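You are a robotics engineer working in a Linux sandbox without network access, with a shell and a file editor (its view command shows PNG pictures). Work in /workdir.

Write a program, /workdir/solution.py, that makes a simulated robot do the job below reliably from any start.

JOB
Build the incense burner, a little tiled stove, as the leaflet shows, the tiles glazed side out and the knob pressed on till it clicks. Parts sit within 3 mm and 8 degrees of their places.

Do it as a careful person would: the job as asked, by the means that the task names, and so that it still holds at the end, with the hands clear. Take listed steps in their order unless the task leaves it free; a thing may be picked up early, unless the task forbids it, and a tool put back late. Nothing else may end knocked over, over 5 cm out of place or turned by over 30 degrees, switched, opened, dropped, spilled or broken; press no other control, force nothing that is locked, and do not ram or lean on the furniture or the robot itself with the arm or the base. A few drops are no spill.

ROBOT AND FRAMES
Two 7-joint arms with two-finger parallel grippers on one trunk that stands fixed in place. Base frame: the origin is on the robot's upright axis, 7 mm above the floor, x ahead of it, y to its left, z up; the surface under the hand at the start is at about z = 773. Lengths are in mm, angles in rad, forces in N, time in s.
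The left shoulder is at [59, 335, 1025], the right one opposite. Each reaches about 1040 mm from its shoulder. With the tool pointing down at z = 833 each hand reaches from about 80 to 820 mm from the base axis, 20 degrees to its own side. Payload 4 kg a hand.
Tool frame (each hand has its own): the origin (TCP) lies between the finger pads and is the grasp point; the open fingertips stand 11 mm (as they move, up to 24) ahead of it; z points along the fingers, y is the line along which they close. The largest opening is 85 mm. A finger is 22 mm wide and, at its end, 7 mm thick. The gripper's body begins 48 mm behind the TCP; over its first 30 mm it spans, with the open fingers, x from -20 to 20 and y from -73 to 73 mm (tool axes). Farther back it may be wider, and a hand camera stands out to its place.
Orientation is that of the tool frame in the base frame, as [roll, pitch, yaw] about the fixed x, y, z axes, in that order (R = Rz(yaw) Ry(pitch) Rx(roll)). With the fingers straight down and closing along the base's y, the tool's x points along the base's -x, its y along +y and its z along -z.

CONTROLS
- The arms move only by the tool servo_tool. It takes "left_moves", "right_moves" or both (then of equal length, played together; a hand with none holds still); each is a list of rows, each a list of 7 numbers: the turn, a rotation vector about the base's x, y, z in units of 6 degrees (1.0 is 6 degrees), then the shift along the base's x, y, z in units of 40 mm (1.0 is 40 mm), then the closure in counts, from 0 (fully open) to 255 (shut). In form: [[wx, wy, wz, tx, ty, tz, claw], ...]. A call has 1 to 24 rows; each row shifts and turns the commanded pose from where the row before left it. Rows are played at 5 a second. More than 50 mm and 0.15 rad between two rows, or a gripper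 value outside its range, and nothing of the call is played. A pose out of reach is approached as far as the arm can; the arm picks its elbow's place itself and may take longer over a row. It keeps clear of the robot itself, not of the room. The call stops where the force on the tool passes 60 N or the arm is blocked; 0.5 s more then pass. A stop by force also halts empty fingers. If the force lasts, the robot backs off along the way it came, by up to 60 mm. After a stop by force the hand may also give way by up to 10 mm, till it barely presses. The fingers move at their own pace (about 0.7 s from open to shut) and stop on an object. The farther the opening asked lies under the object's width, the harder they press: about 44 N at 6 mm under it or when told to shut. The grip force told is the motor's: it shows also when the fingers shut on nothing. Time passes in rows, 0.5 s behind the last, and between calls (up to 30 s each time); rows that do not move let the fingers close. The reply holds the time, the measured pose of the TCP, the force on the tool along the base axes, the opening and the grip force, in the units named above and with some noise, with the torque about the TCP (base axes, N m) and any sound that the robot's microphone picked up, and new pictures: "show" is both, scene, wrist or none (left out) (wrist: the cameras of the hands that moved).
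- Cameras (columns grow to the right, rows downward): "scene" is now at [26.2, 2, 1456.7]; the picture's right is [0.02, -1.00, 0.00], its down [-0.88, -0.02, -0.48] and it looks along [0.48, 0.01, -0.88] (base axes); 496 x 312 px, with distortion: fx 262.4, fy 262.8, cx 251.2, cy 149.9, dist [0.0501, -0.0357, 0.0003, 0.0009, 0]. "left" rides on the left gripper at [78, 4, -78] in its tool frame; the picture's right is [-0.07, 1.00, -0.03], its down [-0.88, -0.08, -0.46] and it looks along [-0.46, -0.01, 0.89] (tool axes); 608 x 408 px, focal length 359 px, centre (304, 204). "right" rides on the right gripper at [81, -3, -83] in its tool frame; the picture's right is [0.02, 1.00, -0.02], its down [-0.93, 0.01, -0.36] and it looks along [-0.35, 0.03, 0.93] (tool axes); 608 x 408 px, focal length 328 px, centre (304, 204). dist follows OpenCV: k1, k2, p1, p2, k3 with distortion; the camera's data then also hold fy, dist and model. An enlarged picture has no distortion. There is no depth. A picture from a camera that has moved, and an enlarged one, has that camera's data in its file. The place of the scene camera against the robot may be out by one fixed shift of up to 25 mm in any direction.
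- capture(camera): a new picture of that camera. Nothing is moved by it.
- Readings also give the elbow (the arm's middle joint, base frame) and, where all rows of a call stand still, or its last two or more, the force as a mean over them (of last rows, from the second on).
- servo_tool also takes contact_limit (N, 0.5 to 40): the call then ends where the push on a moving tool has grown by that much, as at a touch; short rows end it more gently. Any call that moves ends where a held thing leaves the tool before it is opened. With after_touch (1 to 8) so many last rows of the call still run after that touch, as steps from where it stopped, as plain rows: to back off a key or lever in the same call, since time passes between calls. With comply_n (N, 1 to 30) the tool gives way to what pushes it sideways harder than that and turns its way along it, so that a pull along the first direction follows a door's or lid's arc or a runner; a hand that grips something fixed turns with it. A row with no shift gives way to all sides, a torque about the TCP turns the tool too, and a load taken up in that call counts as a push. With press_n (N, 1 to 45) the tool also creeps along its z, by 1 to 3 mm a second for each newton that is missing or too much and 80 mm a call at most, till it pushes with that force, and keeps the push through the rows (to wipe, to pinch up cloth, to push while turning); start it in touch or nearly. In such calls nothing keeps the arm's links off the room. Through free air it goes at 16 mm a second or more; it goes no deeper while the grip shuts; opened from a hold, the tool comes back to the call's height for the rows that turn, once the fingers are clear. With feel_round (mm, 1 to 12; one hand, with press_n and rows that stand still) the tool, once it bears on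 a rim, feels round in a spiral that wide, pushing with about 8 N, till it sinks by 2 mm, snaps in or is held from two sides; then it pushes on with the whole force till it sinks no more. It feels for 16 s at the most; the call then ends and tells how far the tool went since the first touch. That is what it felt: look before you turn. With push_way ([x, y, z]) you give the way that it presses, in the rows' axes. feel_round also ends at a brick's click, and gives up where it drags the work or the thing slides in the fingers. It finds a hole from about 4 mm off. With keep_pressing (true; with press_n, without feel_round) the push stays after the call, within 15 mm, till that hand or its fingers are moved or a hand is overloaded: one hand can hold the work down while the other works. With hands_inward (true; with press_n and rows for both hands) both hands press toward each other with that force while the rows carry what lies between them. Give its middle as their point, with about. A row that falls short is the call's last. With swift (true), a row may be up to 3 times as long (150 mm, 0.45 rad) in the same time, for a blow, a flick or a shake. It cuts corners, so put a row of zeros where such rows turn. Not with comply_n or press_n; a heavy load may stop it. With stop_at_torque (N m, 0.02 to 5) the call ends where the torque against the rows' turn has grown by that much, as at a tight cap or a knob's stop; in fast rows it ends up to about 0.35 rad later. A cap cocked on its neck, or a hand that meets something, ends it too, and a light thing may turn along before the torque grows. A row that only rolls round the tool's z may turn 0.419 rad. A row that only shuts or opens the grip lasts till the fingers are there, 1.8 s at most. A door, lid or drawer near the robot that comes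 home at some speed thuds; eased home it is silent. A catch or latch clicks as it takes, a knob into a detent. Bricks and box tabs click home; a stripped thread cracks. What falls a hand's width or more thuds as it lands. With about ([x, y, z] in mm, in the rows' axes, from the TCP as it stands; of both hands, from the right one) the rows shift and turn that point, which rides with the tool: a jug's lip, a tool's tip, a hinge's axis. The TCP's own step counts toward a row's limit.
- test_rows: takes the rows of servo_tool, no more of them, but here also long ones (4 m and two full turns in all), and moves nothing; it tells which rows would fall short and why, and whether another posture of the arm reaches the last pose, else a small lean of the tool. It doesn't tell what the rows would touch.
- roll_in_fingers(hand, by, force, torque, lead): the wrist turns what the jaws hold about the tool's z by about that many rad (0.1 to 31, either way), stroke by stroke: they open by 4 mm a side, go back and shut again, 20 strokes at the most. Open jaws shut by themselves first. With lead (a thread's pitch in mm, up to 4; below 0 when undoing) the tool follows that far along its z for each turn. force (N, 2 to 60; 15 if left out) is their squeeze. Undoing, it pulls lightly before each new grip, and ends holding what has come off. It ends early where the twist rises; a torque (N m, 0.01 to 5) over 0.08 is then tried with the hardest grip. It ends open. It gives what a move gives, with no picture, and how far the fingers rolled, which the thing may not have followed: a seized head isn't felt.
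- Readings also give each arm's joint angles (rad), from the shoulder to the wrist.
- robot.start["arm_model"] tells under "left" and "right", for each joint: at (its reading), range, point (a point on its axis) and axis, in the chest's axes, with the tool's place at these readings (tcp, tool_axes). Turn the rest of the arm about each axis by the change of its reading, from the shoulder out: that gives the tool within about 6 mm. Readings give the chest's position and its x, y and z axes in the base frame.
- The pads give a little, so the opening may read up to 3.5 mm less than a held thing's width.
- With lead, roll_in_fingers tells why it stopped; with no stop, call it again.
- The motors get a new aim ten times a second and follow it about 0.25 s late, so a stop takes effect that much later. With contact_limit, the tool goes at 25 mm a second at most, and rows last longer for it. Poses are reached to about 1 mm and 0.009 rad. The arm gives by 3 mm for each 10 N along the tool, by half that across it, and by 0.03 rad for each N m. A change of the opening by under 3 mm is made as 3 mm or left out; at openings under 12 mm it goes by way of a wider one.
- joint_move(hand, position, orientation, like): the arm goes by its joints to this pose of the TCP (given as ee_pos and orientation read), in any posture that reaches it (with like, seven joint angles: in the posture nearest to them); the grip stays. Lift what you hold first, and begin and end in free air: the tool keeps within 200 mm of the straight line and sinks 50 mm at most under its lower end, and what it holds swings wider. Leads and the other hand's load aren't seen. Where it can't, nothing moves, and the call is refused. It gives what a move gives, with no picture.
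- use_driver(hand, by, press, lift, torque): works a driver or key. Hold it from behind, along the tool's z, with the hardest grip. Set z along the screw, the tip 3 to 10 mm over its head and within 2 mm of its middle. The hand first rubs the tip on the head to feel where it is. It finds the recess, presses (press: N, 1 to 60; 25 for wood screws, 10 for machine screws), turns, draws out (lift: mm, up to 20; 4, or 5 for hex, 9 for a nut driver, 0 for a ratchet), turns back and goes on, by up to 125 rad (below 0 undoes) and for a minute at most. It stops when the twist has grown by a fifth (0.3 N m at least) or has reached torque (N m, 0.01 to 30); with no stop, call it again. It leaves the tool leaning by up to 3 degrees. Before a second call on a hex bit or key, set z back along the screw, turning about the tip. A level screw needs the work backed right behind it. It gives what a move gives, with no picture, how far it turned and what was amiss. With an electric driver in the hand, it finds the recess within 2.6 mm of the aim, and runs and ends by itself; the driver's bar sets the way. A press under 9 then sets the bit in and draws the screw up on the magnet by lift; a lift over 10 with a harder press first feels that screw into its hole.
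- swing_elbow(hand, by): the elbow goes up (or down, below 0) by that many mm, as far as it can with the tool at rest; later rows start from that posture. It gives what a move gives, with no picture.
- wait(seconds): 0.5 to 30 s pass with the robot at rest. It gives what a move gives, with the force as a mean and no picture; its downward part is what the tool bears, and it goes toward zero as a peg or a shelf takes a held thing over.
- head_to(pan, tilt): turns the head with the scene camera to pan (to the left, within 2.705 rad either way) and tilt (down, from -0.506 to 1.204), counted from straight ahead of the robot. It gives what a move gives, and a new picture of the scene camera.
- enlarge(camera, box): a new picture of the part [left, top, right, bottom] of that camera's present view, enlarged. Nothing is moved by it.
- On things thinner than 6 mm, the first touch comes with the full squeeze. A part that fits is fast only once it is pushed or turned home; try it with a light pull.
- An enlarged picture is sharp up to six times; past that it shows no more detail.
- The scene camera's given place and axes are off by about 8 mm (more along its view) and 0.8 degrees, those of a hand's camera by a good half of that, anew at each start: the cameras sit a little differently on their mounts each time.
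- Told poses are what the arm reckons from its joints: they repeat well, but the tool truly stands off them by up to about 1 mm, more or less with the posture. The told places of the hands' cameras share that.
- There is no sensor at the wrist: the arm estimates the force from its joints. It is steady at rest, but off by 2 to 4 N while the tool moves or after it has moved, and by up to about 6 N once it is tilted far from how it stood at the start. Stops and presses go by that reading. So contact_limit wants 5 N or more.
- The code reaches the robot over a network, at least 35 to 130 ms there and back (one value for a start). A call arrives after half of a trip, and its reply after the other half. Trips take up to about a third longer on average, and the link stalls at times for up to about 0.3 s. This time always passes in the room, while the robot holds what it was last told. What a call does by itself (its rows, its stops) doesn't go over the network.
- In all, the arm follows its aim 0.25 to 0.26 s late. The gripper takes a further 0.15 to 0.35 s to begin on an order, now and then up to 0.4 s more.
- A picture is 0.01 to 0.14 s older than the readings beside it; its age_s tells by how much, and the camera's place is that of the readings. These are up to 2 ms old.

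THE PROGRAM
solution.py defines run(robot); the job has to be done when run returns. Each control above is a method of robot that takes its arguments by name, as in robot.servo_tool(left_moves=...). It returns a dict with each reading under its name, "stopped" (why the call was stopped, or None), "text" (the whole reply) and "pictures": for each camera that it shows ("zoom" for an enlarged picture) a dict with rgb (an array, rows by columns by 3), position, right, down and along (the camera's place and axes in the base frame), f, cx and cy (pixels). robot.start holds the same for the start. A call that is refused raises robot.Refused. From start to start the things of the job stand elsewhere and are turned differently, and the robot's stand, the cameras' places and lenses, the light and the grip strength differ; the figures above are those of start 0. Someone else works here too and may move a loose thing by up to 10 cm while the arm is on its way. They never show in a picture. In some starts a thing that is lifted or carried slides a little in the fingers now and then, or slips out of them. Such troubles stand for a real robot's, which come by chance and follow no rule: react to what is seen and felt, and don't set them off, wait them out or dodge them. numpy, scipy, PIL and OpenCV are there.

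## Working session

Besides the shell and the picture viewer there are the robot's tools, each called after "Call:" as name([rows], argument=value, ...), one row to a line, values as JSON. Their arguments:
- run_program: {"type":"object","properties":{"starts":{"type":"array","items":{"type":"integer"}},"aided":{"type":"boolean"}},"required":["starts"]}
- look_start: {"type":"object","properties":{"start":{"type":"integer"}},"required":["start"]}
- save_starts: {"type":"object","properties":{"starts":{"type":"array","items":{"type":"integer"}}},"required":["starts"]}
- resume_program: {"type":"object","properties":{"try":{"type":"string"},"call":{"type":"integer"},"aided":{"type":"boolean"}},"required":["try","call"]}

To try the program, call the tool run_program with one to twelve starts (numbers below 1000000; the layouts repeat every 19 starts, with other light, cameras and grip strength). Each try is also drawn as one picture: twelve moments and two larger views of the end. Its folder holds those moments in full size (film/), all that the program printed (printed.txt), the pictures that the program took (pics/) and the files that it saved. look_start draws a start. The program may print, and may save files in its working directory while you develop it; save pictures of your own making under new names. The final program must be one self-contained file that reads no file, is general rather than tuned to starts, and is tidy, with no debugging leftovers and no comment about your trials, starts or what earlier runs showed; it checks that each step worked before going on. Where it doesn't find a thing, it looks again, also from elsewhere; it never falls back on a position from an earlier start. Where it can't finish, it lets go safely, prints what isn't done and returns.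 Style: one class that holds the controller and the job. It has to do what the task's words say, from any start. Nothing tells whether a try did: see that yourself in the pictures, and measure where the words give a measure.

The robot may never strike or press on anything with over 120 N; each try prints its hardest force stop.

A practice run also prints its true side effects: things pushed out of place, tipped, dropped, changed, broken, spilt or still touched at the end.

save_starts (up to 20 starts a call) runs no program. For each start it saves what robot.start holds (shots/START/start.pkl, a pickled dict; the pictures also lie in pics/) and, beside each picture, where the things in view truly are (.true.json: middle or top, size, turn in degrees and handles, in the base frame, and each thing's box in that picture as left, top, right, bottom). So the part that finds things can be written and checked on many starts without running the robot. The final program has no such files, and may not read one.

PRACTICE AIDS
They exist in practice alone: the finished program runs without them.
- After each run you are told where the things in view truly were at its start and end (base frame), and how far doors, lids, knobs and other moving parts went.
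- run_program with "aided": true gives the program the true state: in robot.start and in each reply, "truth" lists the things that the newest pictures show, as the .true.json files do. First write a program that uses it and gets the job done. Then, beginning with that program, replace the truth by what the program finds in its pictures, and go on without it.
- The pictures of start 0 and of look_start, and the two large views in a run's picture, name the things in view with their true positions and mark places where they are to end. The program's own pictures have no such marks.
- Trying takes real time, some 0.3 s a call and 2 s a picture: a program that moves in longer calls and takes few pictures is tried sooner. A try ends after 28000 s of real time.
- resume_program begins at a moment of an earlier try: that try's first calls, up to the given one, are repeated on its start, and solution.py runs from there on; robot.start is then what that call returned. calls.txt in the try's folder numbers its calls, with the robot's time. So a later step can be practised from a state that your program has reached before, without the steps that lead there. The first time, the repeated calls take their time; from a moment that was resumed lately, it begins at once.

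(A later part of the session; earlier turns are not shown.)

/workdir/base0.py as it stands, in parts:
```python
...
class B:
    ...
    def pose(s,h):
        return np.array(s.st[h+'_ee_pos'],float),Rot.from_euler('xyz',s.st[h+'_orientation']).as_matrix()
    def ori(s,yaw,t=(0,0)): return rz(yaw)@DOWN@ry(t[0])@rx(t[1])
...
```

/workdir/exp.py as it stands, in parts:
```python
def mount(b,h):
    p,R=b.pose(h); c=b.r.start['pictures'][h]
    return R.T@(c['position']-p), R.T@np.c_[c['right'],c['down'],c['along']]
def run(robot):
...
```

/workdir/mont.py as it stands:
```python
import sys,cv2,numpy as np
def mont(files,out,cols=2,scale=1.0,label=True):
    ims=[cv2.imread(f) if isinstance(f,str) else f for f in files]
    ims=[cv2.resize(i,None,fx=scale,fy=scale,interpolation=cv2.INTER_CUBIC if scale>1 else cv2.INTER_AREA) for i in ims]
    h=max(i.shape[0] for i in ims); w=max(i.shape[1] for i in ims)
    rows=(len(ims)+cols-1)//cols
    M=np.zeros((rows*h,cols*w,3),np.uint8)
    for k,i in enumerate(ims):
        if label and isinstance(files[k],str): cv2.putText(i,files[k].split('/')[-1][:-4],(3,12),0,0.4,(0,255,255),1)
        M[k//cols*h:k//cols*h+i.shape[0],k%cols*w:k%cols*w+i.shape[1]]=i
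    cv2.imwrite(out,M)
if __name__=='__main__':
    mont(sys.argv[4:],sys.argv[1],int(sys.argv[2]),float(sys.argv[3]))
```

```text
truly, at the end (base frame, mm): model stove frame middle [563.0, 46.0, 831.0], turned -80.0 degrees; model bench middle [433.0, 368.0, 796.0], turned 78.0 degrees; model bench middle [568.0, -345.0, 800.0], turned 85.0 degrees; fire door tile middle [451.0, -170.0, 804.0], turned 87.0 degrees; stove tile middle [469.0, 236.0, 804.0], turned 86.0 degrees; stove tile middle [429.0, 305.0, 804.0], turned 100.0 degrees; stove tile middle [419.0, -109.0, 804.0], turned 85.0 degrees; stove tile middle [413.0, -173.0, 804.0], turned 85.0 degrees; stove tile middle [408.0, -236.0, 804.0], turned 85.0 degrees; stove tile middle [490.0, 180.0, 804.0], turned 86.0 degrees; stove tile middle [515.0, 248.0, 804.0], turned 85.0 degrees; stove tile middle [501.0, 300.0, 804.0], turned 85.0 degrees; stove tile middle [461.0, -100.0, 804.0], turned 69.0 degrees; stove tile middle [444.0, 190.0, 804.0], turned 85.0 degrees; stove tile middle [452.0, -250.0, 804.0], turned 96.0 degrees; stove cornice middle [588.0, 405.0, 796.0], turned 133.0 degrees
                                                                                                                                                                                                                                                                                                                                                                                                                                                                                                                                                                                                                                                                                                                                                                                                                                                                                                                                                                                                                                                                                                                                                                                                                                                                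                                                                                                                                                                                                                                                                                                                                                                                                                                                                                                                                                                                                                                                                                                                                                                                                                                                                                                                                                                                                                                                                                                                                                                                                                                                                                                                  55.87352776527405

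start 6: the program crashed; ended at 28 s after 26 calls; force stops 0; side effects: none; picture: runs/006_start6/film.png
truly, at the start (base frame, mm): model stove frame middle [416.0, 38.0, 830.0], turned -102.0 degrees; model bench middle [272.0, 76.0, 797.0], turned -140.0 degrees; model bench middle [283.0, -319.0, 797.0], turned 159.0 degrees; fire door tile middle [342.0, -129.0, 801.0], turned 85.0 degrees; stove tile middle [306.0, 263.0, 801.0], turned 85.0 degrees; stove tile middle [328.0, 314.0, 801.0], turned 86.0 degrees; stove tile middle [273.0, -123.0, 801.0], turned 85.0 degrees; stove tile middle [370.0, 189.0, 801.0], turned 85.0 degrees; stove tile middle [353.0, 251.0, 801.0], turned 81.0 degrees; stove tile middle [382.0, 325.0, 801.0], turned 85.0 degrees; stove tile middle [300.0, 195.0, 801.0], turned 85.0 degrees; stove tile middle [317.0, -185.0, 801.0], turned 85.0 degrees; stove tile middle [331.0, -264.0, 801.0], turned 85.0 degrees; stove cornice middle [482.0, 317.0, 793.0], turned -126.0 degrees; incense dish middle [439.0, -125.0, 789.0], turned -132.0 degrees; incense cone middle [383.0, -236.0, 792.0], turned 131.0 degrees
truly, at the end (base frame, mm): model stove frame middle [416.0, 38.0, 830.0], turned -102.0 degrees; model bench middle [272.0, 76.0, 797.0], turned -140.0 degrees; model bench middle [283.0, -319.0, 797.0], turned 159.0 degrees; fire door tile middle [342.0, -129.0, 801.0], turned 85.0 degrees; stove tile middle [273.0, -123.0, 801.0], turned 85.0 degrees; stove tile middle [267.0, -190.0, 801.0], turned 85.0 degrees; stove tile middle [282.0, -243.0, 801.0], turned 74.0 degrees; stove tile middle [370.0, 189.0, 801.0], turned 85.0 degrees; stove tile middle [317.0, -185.0, 801.0], turned 85.0 degrees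; stove tile middle [331.0, -264.0, 801.0], turned 85.0 degrees; stove cornice middle [482.0, 317.0, 793.0], turned -126.0 degrees; incense dish middle [439.0, -125.0, 789.0], turned -132.0 degrees; incense cone middle [383.0, -236.0, 792.0], turned 131.0 degrees; stove dome middle [422.0, -291.0, 810.0], turned 172.0 degrees; dome knob middle [439.0, -218.0, 788.0], turned -84.0 degrees; stove work board middle [381.0, 28.0, 781.0], turned -95.0 degrees
right go [ 330. -400. 1100.] err [-1.1 -0.6  0.9] [ 0.0036 -0.005   0.0006] F [1.4, -2.4, -2.2] gap 85.1 q [-1.503, 0.607, -2.018, 1.74, 0.543, 1.67, 2.609] t 3.2
left go [ 409.5  456.9 1089.9] err [0.1  1.05 0.16] [-0.0046 -0.006  -0.0051] F [0.8, -0.6, 0.4] gap 85.1 q [-1.124, 0.438, -1.22, 1.456, 0.398, 1.625, 3.067] t 5.2
left go [ 409.5  316.9 1089.9] err [ 0.3  -1.15 -0.04] [0.0056 0.003  0.005 ] F [-1.2, -0.2, -0.6] gap 85.1 q [-0.843, 0.428, -1.319, 1.511, 0.372, 1.616, 2.663] t 7.6
left go [ 409.5  176.9 1089.9] err [-0.2  -0.05 -0.54] [0.0036 0.001  0.0032] F [-0.4, 0.4, -0.7] gap 85.1 q [-0.38, 0.469, -1.216, 1.424, 0.367, 1.618, 2.328] t 10.2
left go [430.6  52.9 998.8] err [-0.08 -0.41  0.18] [ 0.0004  0.002  -0.0016] F [-0.4, -0.7, -0.2] gap 85.1 q [0.028, 0.621, -1.056, 1.473, 0.541, 1.363, 2.03] t 12.8
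left go [366.9  22.4 992.7] err [-0.06 -0.04  0.12] [0.0018 0.     0.0031] F [1.9, 0.0, -0.8] gap 85.1 q [0.492, 0.469, -0.792, 1.644, 0.688, 1.335, 1.065] t 16.1
left go [322.6  52.6 974. ] err [ 0.77 -0.55  0.36] [ 0.003   0.0014 -0.0004] F [0.5, -2.5, 0.4] gap 85.1 q [0.571, 0.182, -0.646, 2.065, 0.705, 0.888, -0.07] t 20.2
left go [401.2 114.7 982.7] err [-0.45  0.16 -0.08] [-0.006   0.0034 -0.0006] F [-1.0, -2.3, 1.1] gap 85.1 q [-0.483, 0.391, -1.045, 1.878, 0.031, 0.887, 1.056] t 23.1
left go [297.  126.8 925.4] err [35.   -4.19 19.63] [ 0.1284  0.1107 -0.2673] F [-0.1, 0.6, 1.6] gap 85.1 q [-1.096, 0.36, -1.606, 2.525, -0.187, 0.044, 0.789] t 27.1
Traceback (most recent call last):
  File "solution.py", line 62, in run
    view(h,F-[0,0,15],270,s*yaw,p,r,'cal')
    ~~~~^^^^^^^^^^^^^^^^^^^^^^^^^^^^^^^^^^
  File "solution.py", line 54, in view
    b.go(h,np.array(T)-D*d-R@t,yaw,(p,r))
    ~~~~^^^^^^^^^^^^^^^^^^^^^^^^^^^^^^^^^
  File "solution.py", line 27, in go
    s.st=s.r.servo_tool(**{h+'_moves':rows[i:i+24]},**kw)
         ~~~~~~~~~~~~~~^^^^^^^^^^^^^^^^^^^^^^^^^^^^^^^^^^
Refused: row 1 steps farther than a row can; nothing moved

start 7: the program ran to its end; ended at 91 s after 71 calls; force stops 0; side effects: none; picture: runs/006_start7/film.png
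truly, at the start (base frame, mm): model stove frame middle [532.0, 140.0, 833.0], turned -101.0 degrees; model bench middle [412.0, 257.0, 801.0], turned -61.0 degrees; model bench middle [394.0, -258.0, 801.0], turned 172.0 degrees; fire door tile middle [472.0, -121.0, 805.0], turned 92.0 degrees; stove tile middle [391.0, 372.0, 805.0], turned 92.0 degrees; stove tile middle [411.0, 430.0, 805.0], turned 102.0 degrees; stove tile middle [402.0, 5.0, 805.0], turned 92.0 degrees; stove tile middle [387.0, -59.0, 805.0], turned 88.0 degrees; stove tile middle [406.0, -123.0, 805.0], turned 92.0 degrees; stove tile middle [477.0, 294.0, 805.0], turned 80.0 degrees; stove tile middle [431.0, 377.0, 805.0], turned 102.0 degrees; stove tile middle [455.0, 438.0, 805.0], turned 92.0 degrees; stove tile middle [468.0, 7.0, 805.0], turned 91.0 degrees; stove tile middle [448.0, -62.0, 805.0], turned 94.0 degrees; stove tile middle [393.0, 308.0, 805.0], turned -90.0 degrees; stove cornice middle [593.0, 429.0, 797.0], turned 175.0 degrees
truly, at the end (base frame, mm): model stove frame middle [532.0, 140.0, 833.0], turned -101.0 degrees; model bench middle [412.0, 257.0, 801.0], turned -61.0 degrees; model bench middle [394.0, -258.0, 801.0], turned 172.0 degrees; fire door tile middle [472.0, -121.0, 805.0], turned 92.0 degrees; stove tile middle [391.0, 372.0, 805.0], turned 92.0 degrees; stove tile middle [411.0, 430.0, 805.0], turned 102.0 degrees; stove tile middle [402.0, 5.0, 805.0], turned 92.0 degrees; stove tile middle [387.0, -59.0, 805.0], turned 88.0 degrees; stove tile middle [406.0, -123.0, 805.0], turned 92.0 degrees; stove tile middle [477.0, 294.0, 805.0], turned 80.0 degrees; stove tile middle [431.0, 377.0, 805.0], turned 102.0 degrees; stove tile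 middle [455.0, 438.0, 805.0], turned 92.0 degrees; stove tile middle [468.0, 7.0, 805.0], turned 91.0 degrees; stove tile middle [448.0, -62.0, 805.0], turned 94.0 degrees; stove tile middle [393.0, 308.0, 805.0], turned -90.0 degrees; stove cornice middle [593.0, 429.0, 797.0], turned 175.0 degrees
                                                                                                                                                                                                                                                                                                                                                                                                                                                                                                                                                                                                                                                                                                                                                                                                                                                                                                                                                                                                                                                                                                                                                                                                                                                                                                                                                                                                                                                                                                                                                                                                                                                                                                                                                                                                                                                                                                                                                                                                                                                                                                                                                                                  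                                                                                                                                                                                                                                                                                                                                                                                                57.98941254615784

start 8: the program crashed; ended at 31 s after 26 calls; force stops 0; side effects: none; picture: runs/006_start8/film.png
truly, at the start (base frame, mm): model stove frame middle [351.0, 112.0, 842.0], turned 4.0 degrees; model bench middle [358.0, 461.0, 811.0], turned 68.0 degrees; model bench middle [465.0, -322.0, 802.0], turned -1.0 degrees; fire door tile middle [343.0, 416.0, 814.0], turned -84.0 degrees; stove tile middle [266.0, 286.0, 814.0], turned 94.0 degrees; stove tile middle [287.0, -15.0, 814.0], turned 94.0 degrees; stove tile middle [292.0, -79.0, 814.0], turned 94.0 degrees; stove tile middle [296.0, -143.0, 814.0], turned 94.0 degrees; stove tile middle [355.0, 286.0, 814.0], turned 106.0 degrees; stove tile middle [307.0, 356.0, 814.0], turned 101.0 degrees; stove tile middle [353.0, -10.0, 814.0], turned 94.0 degrees; stove tile middle [357.0, -74.0, 814.0], turned 93.0 degrees; stove tile middle [362.0, -138.0, 814.0], turned 94.0 degrees; stove cornice middle [431.0, 344.0, 806.0], turned -171.0 degrees; incense dish middle [256.0, -185.0, 801.0], turned -2.0 degrees; incense cone middle [463.0, -84.0, 806.0], turned -98.0 degrees
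truly, at the end (base frame, mm): model stove frame middle [351.0, 112.0, 842.0], turned 4.0 degrees; model bench middle [465.0, -322.0, 802.0], turned -1.0 degrees; stove tile middle [266.0, 286.0, 814.0], turned 94.0 degrees; stove tile middle [287.0, -15.0, 814.0], turned 94.0 degrees; stove tile middle [292.0, -79.0, 814.0], turned 94.0 degrees; stove tile middle [296.0, -143.0, 814.0], turned 94.0 degrees; stove tile middle [355.0, 286.0, 814.0], turned 106.0 degrees; stove tile middle [353.0, -10.0, 814.0], turned 94.0 degrees; stove tile middle [357.0, -74.0, 814.0], turned 93.0 degrees; stove tile middle [362.0, -138.0, 814.0], turned 94.0 degrees; stove cornice middle [431.0, 344.0, 806.0], turned -171.0 degrees; incense dish middle [256.0, -185.0, 801.0], turned -2.0 degrees; incense cone middle [463.0, -84.0, 806.0], turned -98.0 degrees; stove dome middle [510.0, -181.0, 822.0], turned 154.0 degrees; dome knob middle [327.0, -130.0, 802.0], turned 147.0 degrees; stove work board middle [366.0, 142.0, 796.0], turned -86.0 degrees
right go [ 330. -400. 1100.] err [ 0.2 -0.1 -1.3] [0.0036 0.     0.0004] F [0.7, -1.4, 0.4] gap 85.1 q [1.108, -0.281, 1.063, 1.789, 0.241, 1.494, 3.06] t 3.0
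left go [ 311.7  505.7 1099.5] err [-0.98  0.56 -0.21] [-0.0056  0.      0.0002] F [0.8, -1.2, -0.4] gap 85.1 q [-1.613, 0.628, -1.824, 1.614, 0.586, 1.78, 2.95] t 5.2
left go [ 311.7  365.7 1099.5] err [-0.58 -0.24 -0.41] [ 0.0056  0.003  -0.001 ] F [0.8, 0.0, -0.2] gap 85.1 q [-1.494, 0.429, -1.885, 1.73, 0.368, 1.649, 2.712] t 7.8
left go [ 311.7  225.7 1099.5] err [-0.08 -0.04  0.59] [ 0.0036 -0.004   0.0002] F [0.3, -0.8, -0.2] gap 85.1 q [-1.114, 0.168, -1.641, 1.691, 0.12, 1.546, 2.599] t 10.5
left go [ 342.7  106.3 1004.8] err [ 0.96  0.18 -0.12] [0.0006 0.002  0.0036] F [0.1, 0.2, -1.5] gap 85.1 q [-0.218, 0.396, -1.199, 1.78, 0.389, 1.236, 2.051] t 14.0
left go [297.5  68.5 991.2] err [-0.78  0.4   0.3 ] [ 0.001  -0.0041  0.003 ] F [1.7, -1.4, -1.3] gap 85.1 q [0.405, 0.323, -0.935, 1.873, 0.62, 1.276, 0.96] t 17.6
left go [278.8 103.8 989.6] err [ 0.33 -0.5  -0.49] [-0.003  -0.0006 -0.0114] F [1.0, -1.8, -1.3] gap 85.1 q [0.237, -0.044, -0.915, 2.196, 0.508, 0.841, 0.11] t 22.6
left go [356.7 165.2 996.9] err [-0.33  0.39 -0.37] [-0.001   0.0034  0.0044] F [0.2, -0.9, -0.6] gap 85.1 q [-0.017, 0.08, -0.22, 2.016, -0.387, 1.012, 1.566] t 26.1
left go [260.4 202.7 950.6] err [ 37.65 -14.74  19.34] [ 0.1613  0.1231 -0.3248] F [2.1, -2.5, -2.0] gap 85.1 q [-0.276, -0.173, -0.103, 2.531, -0.953, 0.799, 1.937] t 29.3
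Traceback (most recent call last):
  File "solution.py", line 62, in run
    view(h,F-[0,0,15],270,s*yaw,p,r,'cal')
    ~~~~^^^^^^^^^^^^^^^^^^^^^^^^^^^^^^^^^^
  File "solution.py", line 54, in view
    b.go(h,np.array(T)-D*d-R@t,yaw,(p,r))
    ~~~~^^^^^^^^^^^^^^^^^^^^^^^^^^^^^^^^^
  File "solution.py", line 27, in go
    s.st=s.r.servo_tool(**{h+'_moves':rows[i:i+24]},**kw)
         ~~~~~~~~~~~~~~^^^^^^^^^^^^^^^^^^^^^^^^^^^^^^^^^^
Refused: row 1 steps farther than a row can; nothing moved
```

```bash
cd /workdir; mkdir -p src
cat > devlib.py <<'E'
import json,glob,pickle,cv2,numpy as np
from scipy.spatial.transform import Rotation as Rot
from mont import mont
def loadpic(f):
    c=json.load(open(f[:-4]+'.json'))
    for k in ('position','right','down','along'): c[k]=np.array(c[k])
    c['rgb']=cv2.imread(f)[:,:,::-1].copy(); c['file']=f
    return c
def rawortho(c,O,ex,ey,w,h,res):
    xs=np.arange(-w,w,res); ys=np.arange(h,-h,-res)
    X,Y=np.meshgrid(xs,ys); P=np.array(O)+X[...,None]*ex+Y[...,None]*ey-c['position']
    z=P@c['along']; u=c['cx']-.5+c['f']*(P@c['right'])/z; v=c['cy']-.5+c['f']*(P@c['down'])/z
    im=cv2.remap(c['rgb'][:,:,::-1],u.astype('f4'),v.astype('f4'),cv2.INTER_CUBIC)
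    return im
def grid(im,w,h,res,step=10):
    o=im.copy()
    for x in range(-int(w//step)*step,int(w)+1,step):
        u=int(round((x+w)/res)); cv2.line(o,(u,0),(u,im.shape[0]),(0,0,255),1); cv2.putText(im,str(x),(u+1,10),0,.35,(255,255,0),1)
    for y in range(-int(h//step)*step,int(h)+1,step):
        v=int(round((h-y)/res)); cv2.line(o,(0,v),(im.shape[1],v),(0,0,255),1); cv2.putText(im,str(y),(1,v-1),0,.35,(255,255,0),1)
    return cv2.addWeighted(im,.75,o,.25,0)
E
python3 - <<'E'
from devlib import *
a=np.radians(161)
ex=np.array([np.cos(a),np.sin(a),0]); ey=np.array([-np.sin(a),np.cos(a),0])
c=loadpic('runs/004_start0/pics/003_left.png');c2=loadpic('runs/004_start0/pics/010_left.png')
i1=grid(rawortho(c2,[490,16,880],ex,ey,75,50,.125),75,50,.125)
i2=grid(rawortho(c,[490,16,794],ex,ey,120,65,.2),120,65,.2)
cv2.imwrite('tmp/a.png',np.vstack([i1,i2]))
E
```

```text
(no output)
```

View /workdir/tmp/a.png

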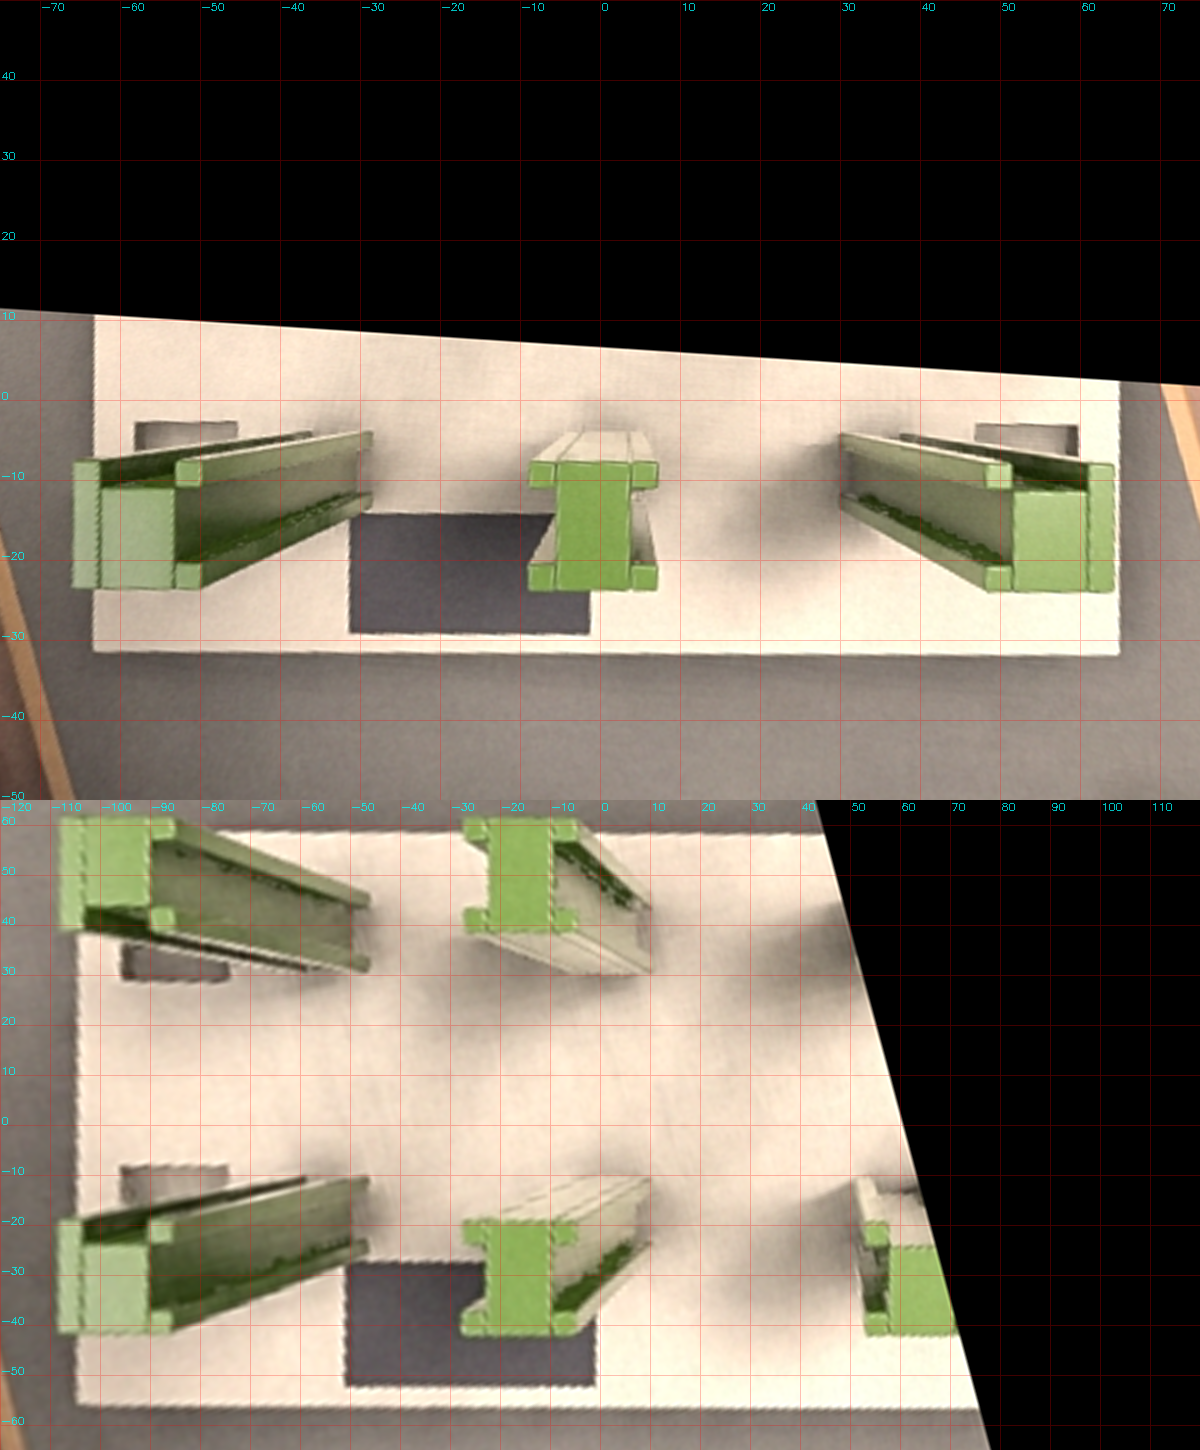

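```bash
cd /workdir; cat > src/a_geo.py <<'E'
"""Builds the tiled incense burner with two arms, guided by the two hand cameras.

Every part has a small solid model. Colour finds the parts, fitting the models' edges to the
pictures measures them, and each part is lined up with its seat while both are in view.
Lengths are in mm, angles in rad, and poses are 4 x 4 matrices.
"""
from itertools import product
from types import SimpleNamespace as Record

import cv2
import numpy as np
from scipy.spatial import ConvexHull
from scipy.spatial.transform import Rotation

# ---------------------------------------------------------------- poses

X, Y, Z = np.eye(3)
norm = np.linalg.norm


def unit(v):
    return v / np.maximum(norm(v, axis=-1, keepdims=True), 1e-9)


def wrap(angle, period=2 * np.pi):
    return (angle + period / 2) % period - period / 2


def rot(vector):
    return cv2.Rodrigues(np.array(vector, float))[0]


def rotvec(matrix):
    return Rotation.from_matrix(matrix[:3, :3]).as_rotvec()


def pose(position=(0, 0, 0), axes=np.eye(3)):
    matrix = np.eye(4)
    matrix[:3, :3], matrix[:3, 3] = axes, position
    return matrix


def turn(vector):
    return pose(axes=rot(vector))


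def inverse(matrix):
    return np.linalg.inv(matrix)


def apply(matrix, points):
    return np.asarray(points, float) @ matrix[:3, :3].T + matrix[:3, 3]


def heading(vector):
    return np.arctan2(vector[1], vector[0])


def nudged(matrix, change):
    """The pose shifted by change[:3] and turned about its own origin by change[3:6]."""
    return pose(matrix[:3, 3] + change[:3], rot(change[3:6]) @ matrix[:3, :3])


def shortest_turn(start, end):
    """The least rotation that takes one direction to another."""
    axis = np.cross(start, end)
    angle = np.arctan2(norm(axis), np.dot(start, end))
    if norm(axis) < 1e-6:
        axis = np.cross(start, X if abs(start[0]) < 0.7 else Y)
    return rot(unit(axis) * angle)


# ---------------------------------------------------------------- solid models

GREY, WHITE, GREEN, TAN, RED, BRASS, DARK = range(7)


def box(xs, ys, zs, colour):
    return np.array(list(product(xs, ys, zs)), float), colour


def lathe(profile, colour, sides=32):
    """A convex solid of revolution about z, from (radius, height) pairs."""
    angles = np.arange(sides) * 2 * np.pi / sides
    return np.array([(r * np.cos(a), r * np.sin(a), z) for r, z in profile for a in angles]), colour


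def depths(shape, points):
    """How far each point lies outside each solid of the shape (below 0 inside)."""
    return np.maximum.reduceat(points @ shape.planes[:, :3].T + shape.planes[:, 3], shape.first, axis=1)


def hull_edges(corners, hull, spacing):
    """Points along a convex solid's edges, with their directions and the two faces' normals."""
    rows = []
    for face, neighbours in enumerate(hull.neighbors):
        for opposite, other in enumerate(neighbours):
            one, two = hull.equations[face, :3], hull.equations[other, :3]
            if other > face and one @ two < 0.99999:
                a, b = corners[np.delete(hull.simplices[face], opposite)]
                count = max(1, round(norm(b - a) / spacing))
                points = a + np.outer((np.arange(count) + 0.5) / count, b - a)
                rows.append(np.c_[points, np.tile(np.r_[unit(b - a), one, two], (count, 1))])
    return np.vstack(rows)


def hull_skin(corners, hull, spacing):
    """Points spread evenly over a convex solid's surface, with their normals."""
    a, b, c = corners[hull.simplices].transpose(1, 0, 2)
    area = np.cumsum(norm(np.cross(b - a, c - a), axis=1) / 2)
    index = np.arange(max(8, int(area[-1] / spacing ** 2))) + 0.5
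    face = np.searchsorted(area, index / len(index) * area[-1])
    u, v = index * 0.7548777 % 1, index * 0.5698403 % 1
    u, v = np.where(u + v > 1, 1 - u, u)[:, None], np.where(u + v > 1, 1 - v, v)[:, None]
    return np.c_[a[face] + u * (b - a)[face] + v * (c - a)[face], hull.equations[face, :3]]


def make_shape(solids, scale=1.0, spacing=2.0, skin_spacing=3.0):
    """Joins convex solids into one model with sampled edges and surface."""
    corners = [points * scale for points, _ in solids]
    hulls = [ConvexHull(points) for points in corners]
    planes = [np.unique(hull.equations.round(5), axis=0) for hull in hulls]
    colours = np.array([colour for _, colour in solids])
    shape = Record(planes=np.vstack(planes), first=np.cumsum([0] + [len(p) for p in planes[:-1]]),
                   solids=corners, colours=colours, corners=np.vstack(corners))
    edges = [hull_edges(c, h, spacing) for c, h in zip(corners, hulls)]
    colour = np.repeat(colours, [len(e) for e in edges])
    point, along, one, two = np.hsplit(np.vstack(edges), 4)
    alike = colour[:, None] == colours
    past_one = depths(shape, point + 0.06 * one - 0.02 * two) < 0
    past_two = depths(shape, point + 0.06 * two - 0.02 * one) < 0
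    keep = ~((past_one | past_two) & alike).any(1) & ~(past_one.any(1) & past_two.any(1))
    shape.edge, shape.along, shape.one, shape.two = point[keep], along[keep], one[keep], two[keep]
    shape.edge_colour = colour[keep]
    shape.sharp = (shape.one * shape.two).sum(1) < 0.6
    skins = [hull_skin(c, h, skin_spacing) for c, h in zip(corners, hulls)]
    point, normal = np.hsplit(np.vstack(skins), 2)
    keep = (depths(shape, point + 0.06 * normal) > 0).all(1)
    shape.skin, shape.normal = point[keep], normal[keep]
    shape.skin_colour = np.repeat(colours, [len(s) for s in skins])[keep]
    shape.middle = (shape.corners.min(0) + shape.corners.max(0)) / 2
    shape.radius = norm(shape.corners - shape.middle, axis=1).max()
    return shape


def hidden_by(shape, eye, points, margin=-0.05):
    """Which points the shape, grown by the margin, hides from the eye (all in the shape's frame)."""
    rays = points - eye
    hidden = np.zeros(len(points), bool)
    near = norm(np.cross(unit(rays), shape.middle - eye), axis=1) < shape.radius + 2 * abs(margin)
    if near.any():
        outside = (shape.planes[:, :3] @ eye + shape.planes[:, 3] - margin).astype(np.float32)
        rate = (rays[near] @ shape.planes[:, :3].T + 1e-7).astype(np.float32)
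        crossing = -outside / rate
        enter = np.maximum.reduceat(np.where(rate < 0, crossing, 0), shape.first, axis=1)
        leave = np.minimum.reduceat(np.where(rate > 0, crossing, 1), shape.first, axis=1)
        hidden[near] = (np.maximum(enter, 0) < np.minimum(leave, 1)).any(1)
    return hidden

E
cat > src/c_fit.py <<'E'

# ---------------------------------------------------------------- fitting models to pictures

def pixels(view, points):
    """Picture coordinates of points that are given in the camera's frame."""
    return points[..., :2] / np.maximum(points[..., 2:], 1.0) * view.focal + view.centre


def sample(image, where, border=cv2.BORDER_REPLICATE):
    """The image's values at any array of picture coordinates."""
    flat = where.reshape(-1, 2).astype(np.float32)
    padded = np.zeros((len(flat) // 1024 + 1, 1024, 2), np.float32)
    padded.reshape(-1, 2)[:len(flat)] = flat
    values = cv2.remap(image, padded, None, cv2.INTER_LINEAR, borderMode=border)
    return values.reshape((-1,) + image.shape[2:])[:len(flat)].reshape(where.shape[:-1] + image.shape[2:])


def in_picture(view, where, margin=3):
    height, width = view.rgb.shape[:2]
    return ((where > margin) & (where < (width - 1 - margin, height - 1 - margin))).all(-1)


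def unobstructed(view, shape, to_camera, points, screens):
    """Which of a shape's points show; screens are other (shape, pose in the camera's frame, margin)."""
    seen = apply(to_camera, points)
    free = in_picture(view, pixels(view, seen)) & (seen[:, 2] > 20)
    free[free] = ~hidden_by(shape, inverse(to_camera)[:3, 3], points[free])
    for screen, place, margin in screens:
        back = inverse(place)
        free[free] = ~hidden_by(screen, back[:3, 3], apply(back, seen[free]), margin)
    return free


def visible_edges(view, shape, to_camera, screens):
    """Indices of the edge points that show as creases or outline."""
    to_eye = inverse(to_camera)[:3, 3] - shape.edge
    one, two = (to_eye * shape.one).sum(1) > 0, (to_eye * shape.two).sum(1) > 0
    index = np.flatnonzero((one ^ two) | (one & two & shape.sharp))
    return index[unobstructed(view, shape, to_camera, shape.edge[index], screens)]


def edge_pixels(view, shape, to_camera, index):
    """Where the edge points fall in the picture, and the directions across the edges there."""
    where = pixels(view, apply(to_camera, shape.edge[index]))
    along = unit(pixels(view, apply(to_camera, shape.edge[index] + 0.1 * shape.along[index])) - where)
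    return where, along[:, ::-1] * (1, -1)


def edge_strength(view, where, across):
    """How clearly the picture shows an edge across the given direction, from 0 to 1."""
    slope = norm(sample(view.tone, where + across) - sample(view.tone, where - across), axis=-1)
    sideways = across[..., ::-1] * (1, -1)
    other = norm(sample(view.tone, where + sideways) - sample(view.tone, where - sideways), axis=-1)
    return np.maximum(slope - other, 0) / (slope + 0.12)


def nearest_edges(view, where, across, reach):
    """Offsets to the likeliest picture edges within reach pixels, and their weights."""
    steps = np.arange(-np.ceil(reach) - 2, np.ceil(reach) + 3)
    line = where[:, None] + steps[:, None] * across[:, None]
    sideways = 1.5 * across[:, None, ::-1] * (1, -1)
    profile = sum(sample(view.tone, line + k * sideways) for k in (-1, 0, 1)) / 3
    slope = norm(profile[:, 2:] - profile[:, :-2], axis=2)
    before, here, after = slope[:, :-2], slope[:, 1:-1], slope[:, 2:]
    clarity = here ** 2 / (here ** 2 + 0.05 ** 2) * ((here >= before) & (here > after) & (here > 0.015))
    best = np.arange(len(where)), (clarity * here ** 0.25 * np.exp(-(steps[2:-2] / reach) ** 2)).argmax(1)
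    bend = np.minimum(before[best] - 2 * here[best] + after[best], -1e-6)
    offset = steps[2:-2][best[1]] + np.clip((before[best] - after[best]) / (2 * bend), -0.5, 0.5)
    return offset, clarity[best]


def fit_edges(sights, spread, reaches, start=None):
    """Finds the parameters that lay the models' edges on the pictures' edges.

    A sight is (view, shape, function from the parameters to the shape's pose in the camera's
    frame, screens). Spread is each parameter's prior deviation from zero, and reaches are the
    search widths in mm, round by round. Returns the parameters, their deviations and the share
    of each sight's edges that was found.
    """
    spread = np.asarray(spread, float)
    values = np.zeros(len(spread)) if start is None else np.array(start, float)
    found = np.zeros((len(sights), 2))
    indices = [None] * len(sights)
    for number, reach in enumerate(reaches):
        slopes, offsets, weights, widths = [np.zeros((0, len(spread)))], [[]], [[]], [[]]
        for k, (view, shape, place, screens) in enumerate(sights):
            to_camera = place(values)
            if number % 2 == 0:
                indices[k] = visible_edges(view, shape, to_camera, screens)
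            index = indices[k]
            found[k] = 0, len(index)
            if len(index) < 4:
                continue
            where, across = edge_pixels(view, shape, to_camera, index)
            per_mm = view.focal / np.median(apply(to_camera, shape.edge[index])[:, 2])
            width = np.clip(reach * per_mm, 1.6, 60)
            offset, weight = nearest_edges(view, where, across, width)
            found[k, 0] = (np.minimum(2 * weight, 1) * (abs(offset) < max(1.0, 0.45 * per_mm))).sum()
            moved = [pixels(view, apply(place(values + step), shape.edge[index])) for step in np.diag(spread * 1e-3)]
            slopes.append(((np.array(moved) - where) * across).sum(2).T * 1e3)
            offsets.append(offset)
            weights.append(weight / (1 + (0.25 * per_mm) ** 2))
            widths.append(np.full(len(index), width))
        slope, offset, weight, width = (np.concatenate(a) for a in (slopes, offsets, weights, widths))
        step = np.zeros(len(spread))
        for _ in range(4):
            trust = weight / (1 + ((offset - slope @ step) / (0.5 * width)) ** 2) ** 2
            normal = slope.T * trust @ slope + np.eye(len(spread))
            step = np.linalg.solve(normal, slope.T @ (trust * offset) - values / spread)
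        values = values + step * spread
    return Record(values=values, deviation=np.sqrt(np.diag(inverse(normal))) * spread,
                  shares=found[:, 0] / np.maximum(found[:, 1], 1), count=found[:, 1].sum(),
                  share=found[:, 0].sum() / max(found[:, 1].sum(), 1))


def best_shift(view, shape, to_camera, screens, reach):
    """The shift across the view, within reach mm, at which most of a shape's edges show."""
    index = visible_edges(view, shape, to_camera, screens)
    if len(index) < 4:
        return np.zeros(3), 0.0
    index = index[::len(index) // 300 + 1]
    where, across = edge_pixels(view, shape, to_camera, index)
    per_mm = view.focal / np.median(apply(to_camera, shape.edge[index])[:, 2])
    count = int(np.clip(reach * per_mm / 1.5, 1, 12))
    shifts = np.array(list(product(np.linspace(-reach, reach, 2 * count + 1), repeat=2)))
    score = edge_strength(view, where + per_mm * shifts[:, None], across).mean(1)
    return np.r_[shifts[score.argmax()], 0], score.max()

E
cat >> devlib.py <<'E'
exec(open('/workdir/src/a_geo.py').read()); exec(open('/workdir/src/c_fit.py').read())
def mkview(c,hand,mount,gap=85):
    told=pose(c['position'],Rot.from_matrix(np.c_[c['right'],c['down'],c['along']]).as_matrix())
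    v=Record(rgb=c['rgb'],focal=c['f'],centre=np.array([c['cx'],c['cy']])-.5,hand=hand,tool=told@inverse(mount),gap=gap,told=told,file=c.get('file'),tag=c.get('tag'))
    v.tone=cv2.GaussianBlur(np.sqrt(c['rgb'].astype('f4')/255+.02),(0,0),.7)
    return v
def mounts(s):
    p=pickle.load(open(f'/workdir/shots/{s}/start.pkl','rb')); M={}
    for h in ('left','right'):
        c=p['pictures'][h]
        M[h]=inverse(pose(p[h+'_ee_pos'],Rot.from_euler('xyz',p[h+'_orientation']).as_matrix()))@pose(c['position'],Rot.from_matrix(np.c_[c['right'],c['down'],c['along']]).as_matrix())
    return M
def loadrun(d,s):
    M=mounts(s); V=[]; h='left'
    for f in sorted(glob.glob(d+'/pics/*.png')):
        k=f[:-4].split('_')[-1]
        if k=='scene': continue
        if k!='zoom': h=k
        V.append(mkview(loadpic(f),h,M[h]))
    return V,M
def truth(s): return json.load(open(f'/workdir/shots/{s}/pics/000_scene.true.json'))['things']
def draw(view,items,k=2,crop=None,pad=20):
    im=cv2.resize(view.rgb[:,:,::-1],None,fx=k,fy=k,interpolation=cv2.INTER_CUBIC); W=[]
    for shape,T,screens in items:
        i=visible_edges(view,shape,T,screens)
        if len(i)==0: continue
        w,a=edge_pixels(view,shape,T,i); W.append(w)
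        for p in (w+.5)*k-.5: cv2.circle(im,(int(p[0]*8),int(p[1]*8)),5,(255,0,255),-1,cv2.LINE_AA,3)
    if crop and W:
        W=np.vstack(W)*k; lo=np.maximum(W.min(0)-pad,0).astype(int); hi=(W.max(0)+pad).astype(int)
        im=im[lo[1]:hi[1],lo[0]:hi[0]]
        if crop>1:
            f=crop/max(im.shape[:2]); im=cv2.resize(im,None,fx=f,fy=f,interpolation=cv2.INTER_AREA if f<1 else cv2.INTER_CUBIC)
    return im.copy()
def shapefit(builder,p0,pspread,sights,spread,reaches,start=None,spacing=2.0):
    """sights: (view, place(values), screens). fits shape params too."""
    names=list(p0); p=np.array([p0[n] for n in names],float); pin=p.copy(); ps=np.array([pspread.get(n,1.5) for n in names])
    spread=np.array(spread,float); x=np.zeros(len(spread)) if start is None else np.array(start,float)
    for reach in reaches:
        sol=builder(**dict(zip(names,p))); sh=make_shape(sol,1,spacing,30)
        # express edge samples in terms of two corners
        C=sh.corners; sid=np.repeat(np.arange(len(sol)),[len(s[0]) for s in sol]); ab=[]
        for e,t,n1,n2 in zip(sh.edge,sh.along,sh.one,sh.two):
            d=C-e; s=d@t; on=norm(d-np.outer(s,t),axis=1)<1e-5; got=None
            for k in np.unique(sid[on]):
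                m=sid==k
                if (d[m]@n1).max()>1e-4 or (d[m]@n2).max()>1e-4: continue
                A=np.flatnonzero(on&m&(s<0));Bb=np.flatnonzero(on&m&(s>0))
                if len(A) and len(Bb):
                    a=A[s[A].argmax()];b=Bb[s[Bb].argmin()]; got=(a,b,-s[a]/(s[b]-s[a]))
            ab.append(got)
        ab=np.array(ab); a,b,s=ab[:,0].astype(int),ab[:,1].astype(int),ab[:,2:]
        dE=[]
        for i in range(len(p)):
            q=p.copy(); q[i]+=1e-3*ps[i]; D=np.vstack([z[0] for z in builder(**dict(zip(names,q)))])-C
            dE.append(D[a]*(1-s)+D[b]*s)
        J=[];O=[];W=[];Wd=[];PM=[]
        for v,place,scr in sights:
            T=place(x); idx=visible_edges(v,sh,T,scr)
            if len(idx)<4: continue
            w,ac=edge_pixels(v,sh,T,idx); pm=v.focal/np.median(apply(T,sh.edge[idx])[:,2]); wd=np.clip(reach*pm,1.6,60)
            o,wt=nearest_edges(v,w,ac,wd)
            mv=[pixels(v,apply(place(x+st),sh.edge[idx])) for st in np.diag(spread*1e-3)]+[pixels(v,apply(T,sh.edge[idx]+d[idx])) for d in dE]
            J.append(((np.array(mv)-w)*ac).sum(2).T*1e3);O.append(o);W.append(wt/(1+(.25*pm)**2));Wd.append(np.full(len(o),wd));PM.append(np.full(len(o),pm))
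        J,O,W,Wd,PM=map(np.concatenate,(J,O,W,Wd,PM)); st=np.zeros(J.shape[1]); cur=np.r_[x/spread,(p-pin)/ps]
        for _ in range(5):
            tr=W/(1+((O-J@st)/(.5*Wd))**2)**2; N=J.T*tr@J+np.eye(len(st)); st=np.linalg.solve(N,J.T@(tr*O)-cur)
        x=x+st[:len(x)]*spread; p=p+st[len(x):]*ps
    dev=np.sqrt(np.diag(np.linalg.inv(N)))[len(x):]*ps
    print('med resid mm %.3f'%np.median(abs(O/PM)),' '.join(f'{n}={v:.2f}'+(f'(±{d:.1f})' if d>.1 else '') for n,v,d in zip(names,p,dev)))
    return dict(zip(names,p)),x
np.set_printoptions(precision=3,suppress=True,linewidth=160)
E
cat > fit1.py <<'E'
from devlib import *
def frame(L=104,Wd=56,base=13,top=99,px=55,py=55,yc=10,g=4.6,o=7.8,sx0=74,sx1=95.5,sy0=17.5,sy1=24.5,hx0=-52,hx1=-2,hy0=-52,hy1=-27):
    S=[box((-L,L),(-Wd,Wd),(0,base),WHITE),box((hx0,hx1),(hy0,hy1),(base-1,base+.3),DARK)]
    for a,b in product((-1,1),(-1,1)): S.append(box((a*sx0,a*sx1),(yc+b*sy0,yc+b*sy1),(base-1,base+.07),GREY))
    for i,j in product((-1,0,1),(-1,1)):
        x,y=i*px,yc+j*py/2; zs=(base,top)
        def B(xs,ys): S.append(box([x+(i or 1)*a for a in xs],[y+j*b for b in ys],zs,GREEN))
        if i==0:
            B((-g,g),(-o,o))
            for a,b in product((-1,1),(-1,1)): B((a*g,a*o),(b*g,b*o))
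        else:
            B((-g,o),(-g,o));B((g,o),(-o,-g));B((-o,-g),(g,o));B((-o,-g),(-o,-g))
    return S
def tip(gap): return 11+57.15*(np.sqrt(1-((gap/2-5)/57.15)**2)-0.755)
def fingers(gap):
    t=tip(gap);S=[]
    for s in (-1,1):
        S.append(box((-11,11),(s*gap/2,s*(gap/2+7.5)),(t-38,t),DARK))
        S.append(box((-14,14),(s*gap/2,s*(gap/2+25)),(t-65,t-30),DARK))
    return make_shape(S)
if __name__=='__main__':
  FG=fingers(85)
  for s,runs in ((0,['004','006']),(1,['006']),(5,['006']),(7,['006'])):
    V=[]
    for r in runs: v,M=loadrun(f'runs/{r}_start{s}',s); V+=v
    t=truth(s)[0]; sc=t['size'][0]/208
    F=pose([*t['centre'][:2],t['foot_top_z'][0]],rot(Z*np.radians(t['yaw'])))
    sh=make_shape(frame(),1,3,8)
    use=[]
    for v in V:
        T=inverse(v.told)@F@pose(axes=np.eye(3)*sc); scr=[(FG,inverse(M[v.hand]),6)]
        if len(visible_edges(v,sh,T,scr))>250: use.append((v,scr))
    def placer(v):
        o=5 if v.hand=='left' else 11
        return lambda x: inverse(v.tool@nudged(M[v.hand],x[o:o+6]))@nudged(F,np.r_[x[:3],0,0,x[3]])@pose(axes=np.eye(3)*sc*(1+x[4]))
    spread=[5,5,5,.03,.02]+[4,4,4,.01,.01,.01]*2
    # init from shifts
    A=[];b=[]
    for v,scr in use:
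        pl=placer(v); T=pl(np.zeros(17)); d,q=best_shift(v,sh,T,scr,14); c=sh.edge[visible_edges(v,sh,T,scr)].mean(0)
        w=pixels(v,apply(T,c)); A.append(np.array([pixels(v,apply(pl(st),c))-w for st in np.diag(spread)*1e-3]).T*1e3); b.append(pixels(v,apply(T,c)+d)-w)
    A=np.vstack(A);b=np.concatenate(b); x=np.linalg.solve(A.T@A/2+np.eye(17),A.T@b/2)*spread
    r=fit_edges([(v,sh,placer(v),scr) for v,scr in use],spread,[3,3,2,2,1.5,1],x)
    print(s,len(use),r.values,r.shares)
    import inspect
    p0={k:v.default for k,v in inspect.signature(frame).parameters.items()}
    p,x=shapefit(frame,p0,{'L':1e-3},[(v,placer(v),scr) for v,scr in use],spread,[2,1.5,1,1,.7,.7],r.values,3)
    print(x,sc*(1+x[4]))
    if s==0:
        sh=make_shape(frame(**p),1,1.5,8)
        mont([draw(v,[(sh,placer(v)(x),scr),(FG,inverse(nudged(M[v.hand],x[5:11])),[])],1.25) for v,scr in [u for u in use if u[0].hand=='left'][3:18:4]],'tmp/a.png',2)
        pickle.dump({h:nudged(M[h],x[o:o+6]) for h,o in (('left',5),('right',11))},open('tmp/cal0.pkl','wb'))
E
time python3 fit1.py
```

```text
0 28 [ 0.289  1.716  0.545 -0.008 -0.007 -4.185  0.56   6.641 -0.001  0.     0.004  1.264 -5.614 -3.947  0.011 -0.003 -0.011] [0.589 0.693 0.736 0.735 0.542 0.67  0.73  0.787 0.349 0.589 0.693 0.511 0.622 0.661 0.619 0.518 0.599 0.681 0.68  0.685 0.674 0.761 0.667 0.496 0.676 0.716
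 0.575 0.49 ]
med resid mm 0.347 L=104.00 Wd=56.03 base=15.44(±0.1) top=98.54(±0.2) px=54.99 py=55.05 yc=8.67 g=4.65 o=7.68 sx0=74.71(±0.1) sx1=95.61 sy0=17.97 sy1=25.28 hx0=-51.58 hx1=-2.95 hy0=-52.00 hy1=-27.79
[-0.075  0.471  0.498 -0.006 -0.007 -4.316  0.922  7.196  0.001  0.001  0.002  0.871 -5.175 -4.176  0.012 -0.002 -0.011] 0.9934676724130533
1 23 [-1.111 -0.332  5.018 -0.006 -0.004  2.642  3.931 -6.224 -0.003 -0.005 -0.001  4.741 -0.744 -7.355 -0.    -0.006  0.002] [0.673 0.813 0.674 0.571 0.665 0.586 0.66  0.698 0.632 0.593 0.658 0.655 0.537 0.742 0.742 0.58  0.615 0.632 0.594 0.713 0.643 0.531 0.398]
med resid mm 0.298 L=104.00 Wd=55.88 base=14.25(±0.2) top=97.32(±0.2) px=54.79 py=54.80 yc=8.57 g=4.66 o=7.60 sx0=74.82(±0.1) sx1=95.55(±0.1) sy0=17.93 sy1=25.14 hx0=-51.81 hx1=-3.29 hy0=-51.69 hy1=-27.67
[-0.365  0.792  2.101 -0.006  0.001  2.688  2.584 -5.738 -0.008 -0.006 -0.001  4.065 -0.975 -6.646 -0.002 -0.004  0.003] 1.0101536159778806
5 24 [-0.492 -0.141  2.495  0.006 -0.004 -8.367 -0.477  5.142  0.004  0.004  0.004  3.511  6.953  1.938 -0.003 -0.003 -0.004] [0.725 0.75  0.718 0.758 0.648 0.658 0.675 0.691 0.708 0.659 0.665 0.732 0.735 0.737 0.594 0.604 0.632 0.556 0.509 0.679 0.444 0.595 0.81  0.682]
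med resid mm 0.318 L=104.00 Wd=55.82 base=14.81(±0.1) top=98.17(±0.2) px=54.90 py=54.94 yc=8.85 g=4.61 o=7.69 sx0=74.68(±0.1) sx1=95.76(±0.1) sy0=17.87 sy1=25.28 hx0=-52.00 hx1=-3.02 hy0=-51.88 hy1=-27.56
[ 0.336  0.086  0.637  0.006 -0.001 -8.814  0.028  5.341  0.006  0.005  0.004  2.003  6.458  2.608 -0.007  0.001 -0.003] 0.9559293406622611
7 22 [ -0.712   0.265   2.819   0.006   0.004   6.401   1.976 -11.542   0.001   0.005   0.004   3.486  -1.129  -1.683   0.008  -0.     -0.004] [0.816 0.72  0.642 0.593 0.702 0.739 0.654 0.656 0.724 0.72  0.724 0.809 0.721 0.556 0.59  0.628 0.717 0.64  0.561 0.602 0.619 0.75 ]
med resid mm 0.260 L=104.00 Wd=55.90 base=14.26(±0.2) top=97.41(±0.2) px=54.84 py=54.87 yc=8.92 g=4.59 o=7.60 sx0=74.73(±0.1) sx1=95.54 sy0=17.96 sy1=25.13 hx0=-51.70 hx1=-3.19 hy0=-51.60 hy1=-27.70
[ -0.063   0.113   0.851   0.006   0.005   6.1     2.412 -11.109   0.002   0.005   0.004   3.392  -1.602  -0.502   0.007  -0.001  -0.005] 0.966462806302807
real	0m16.014s
user	0m30.134s
sys	0m0.249s
```

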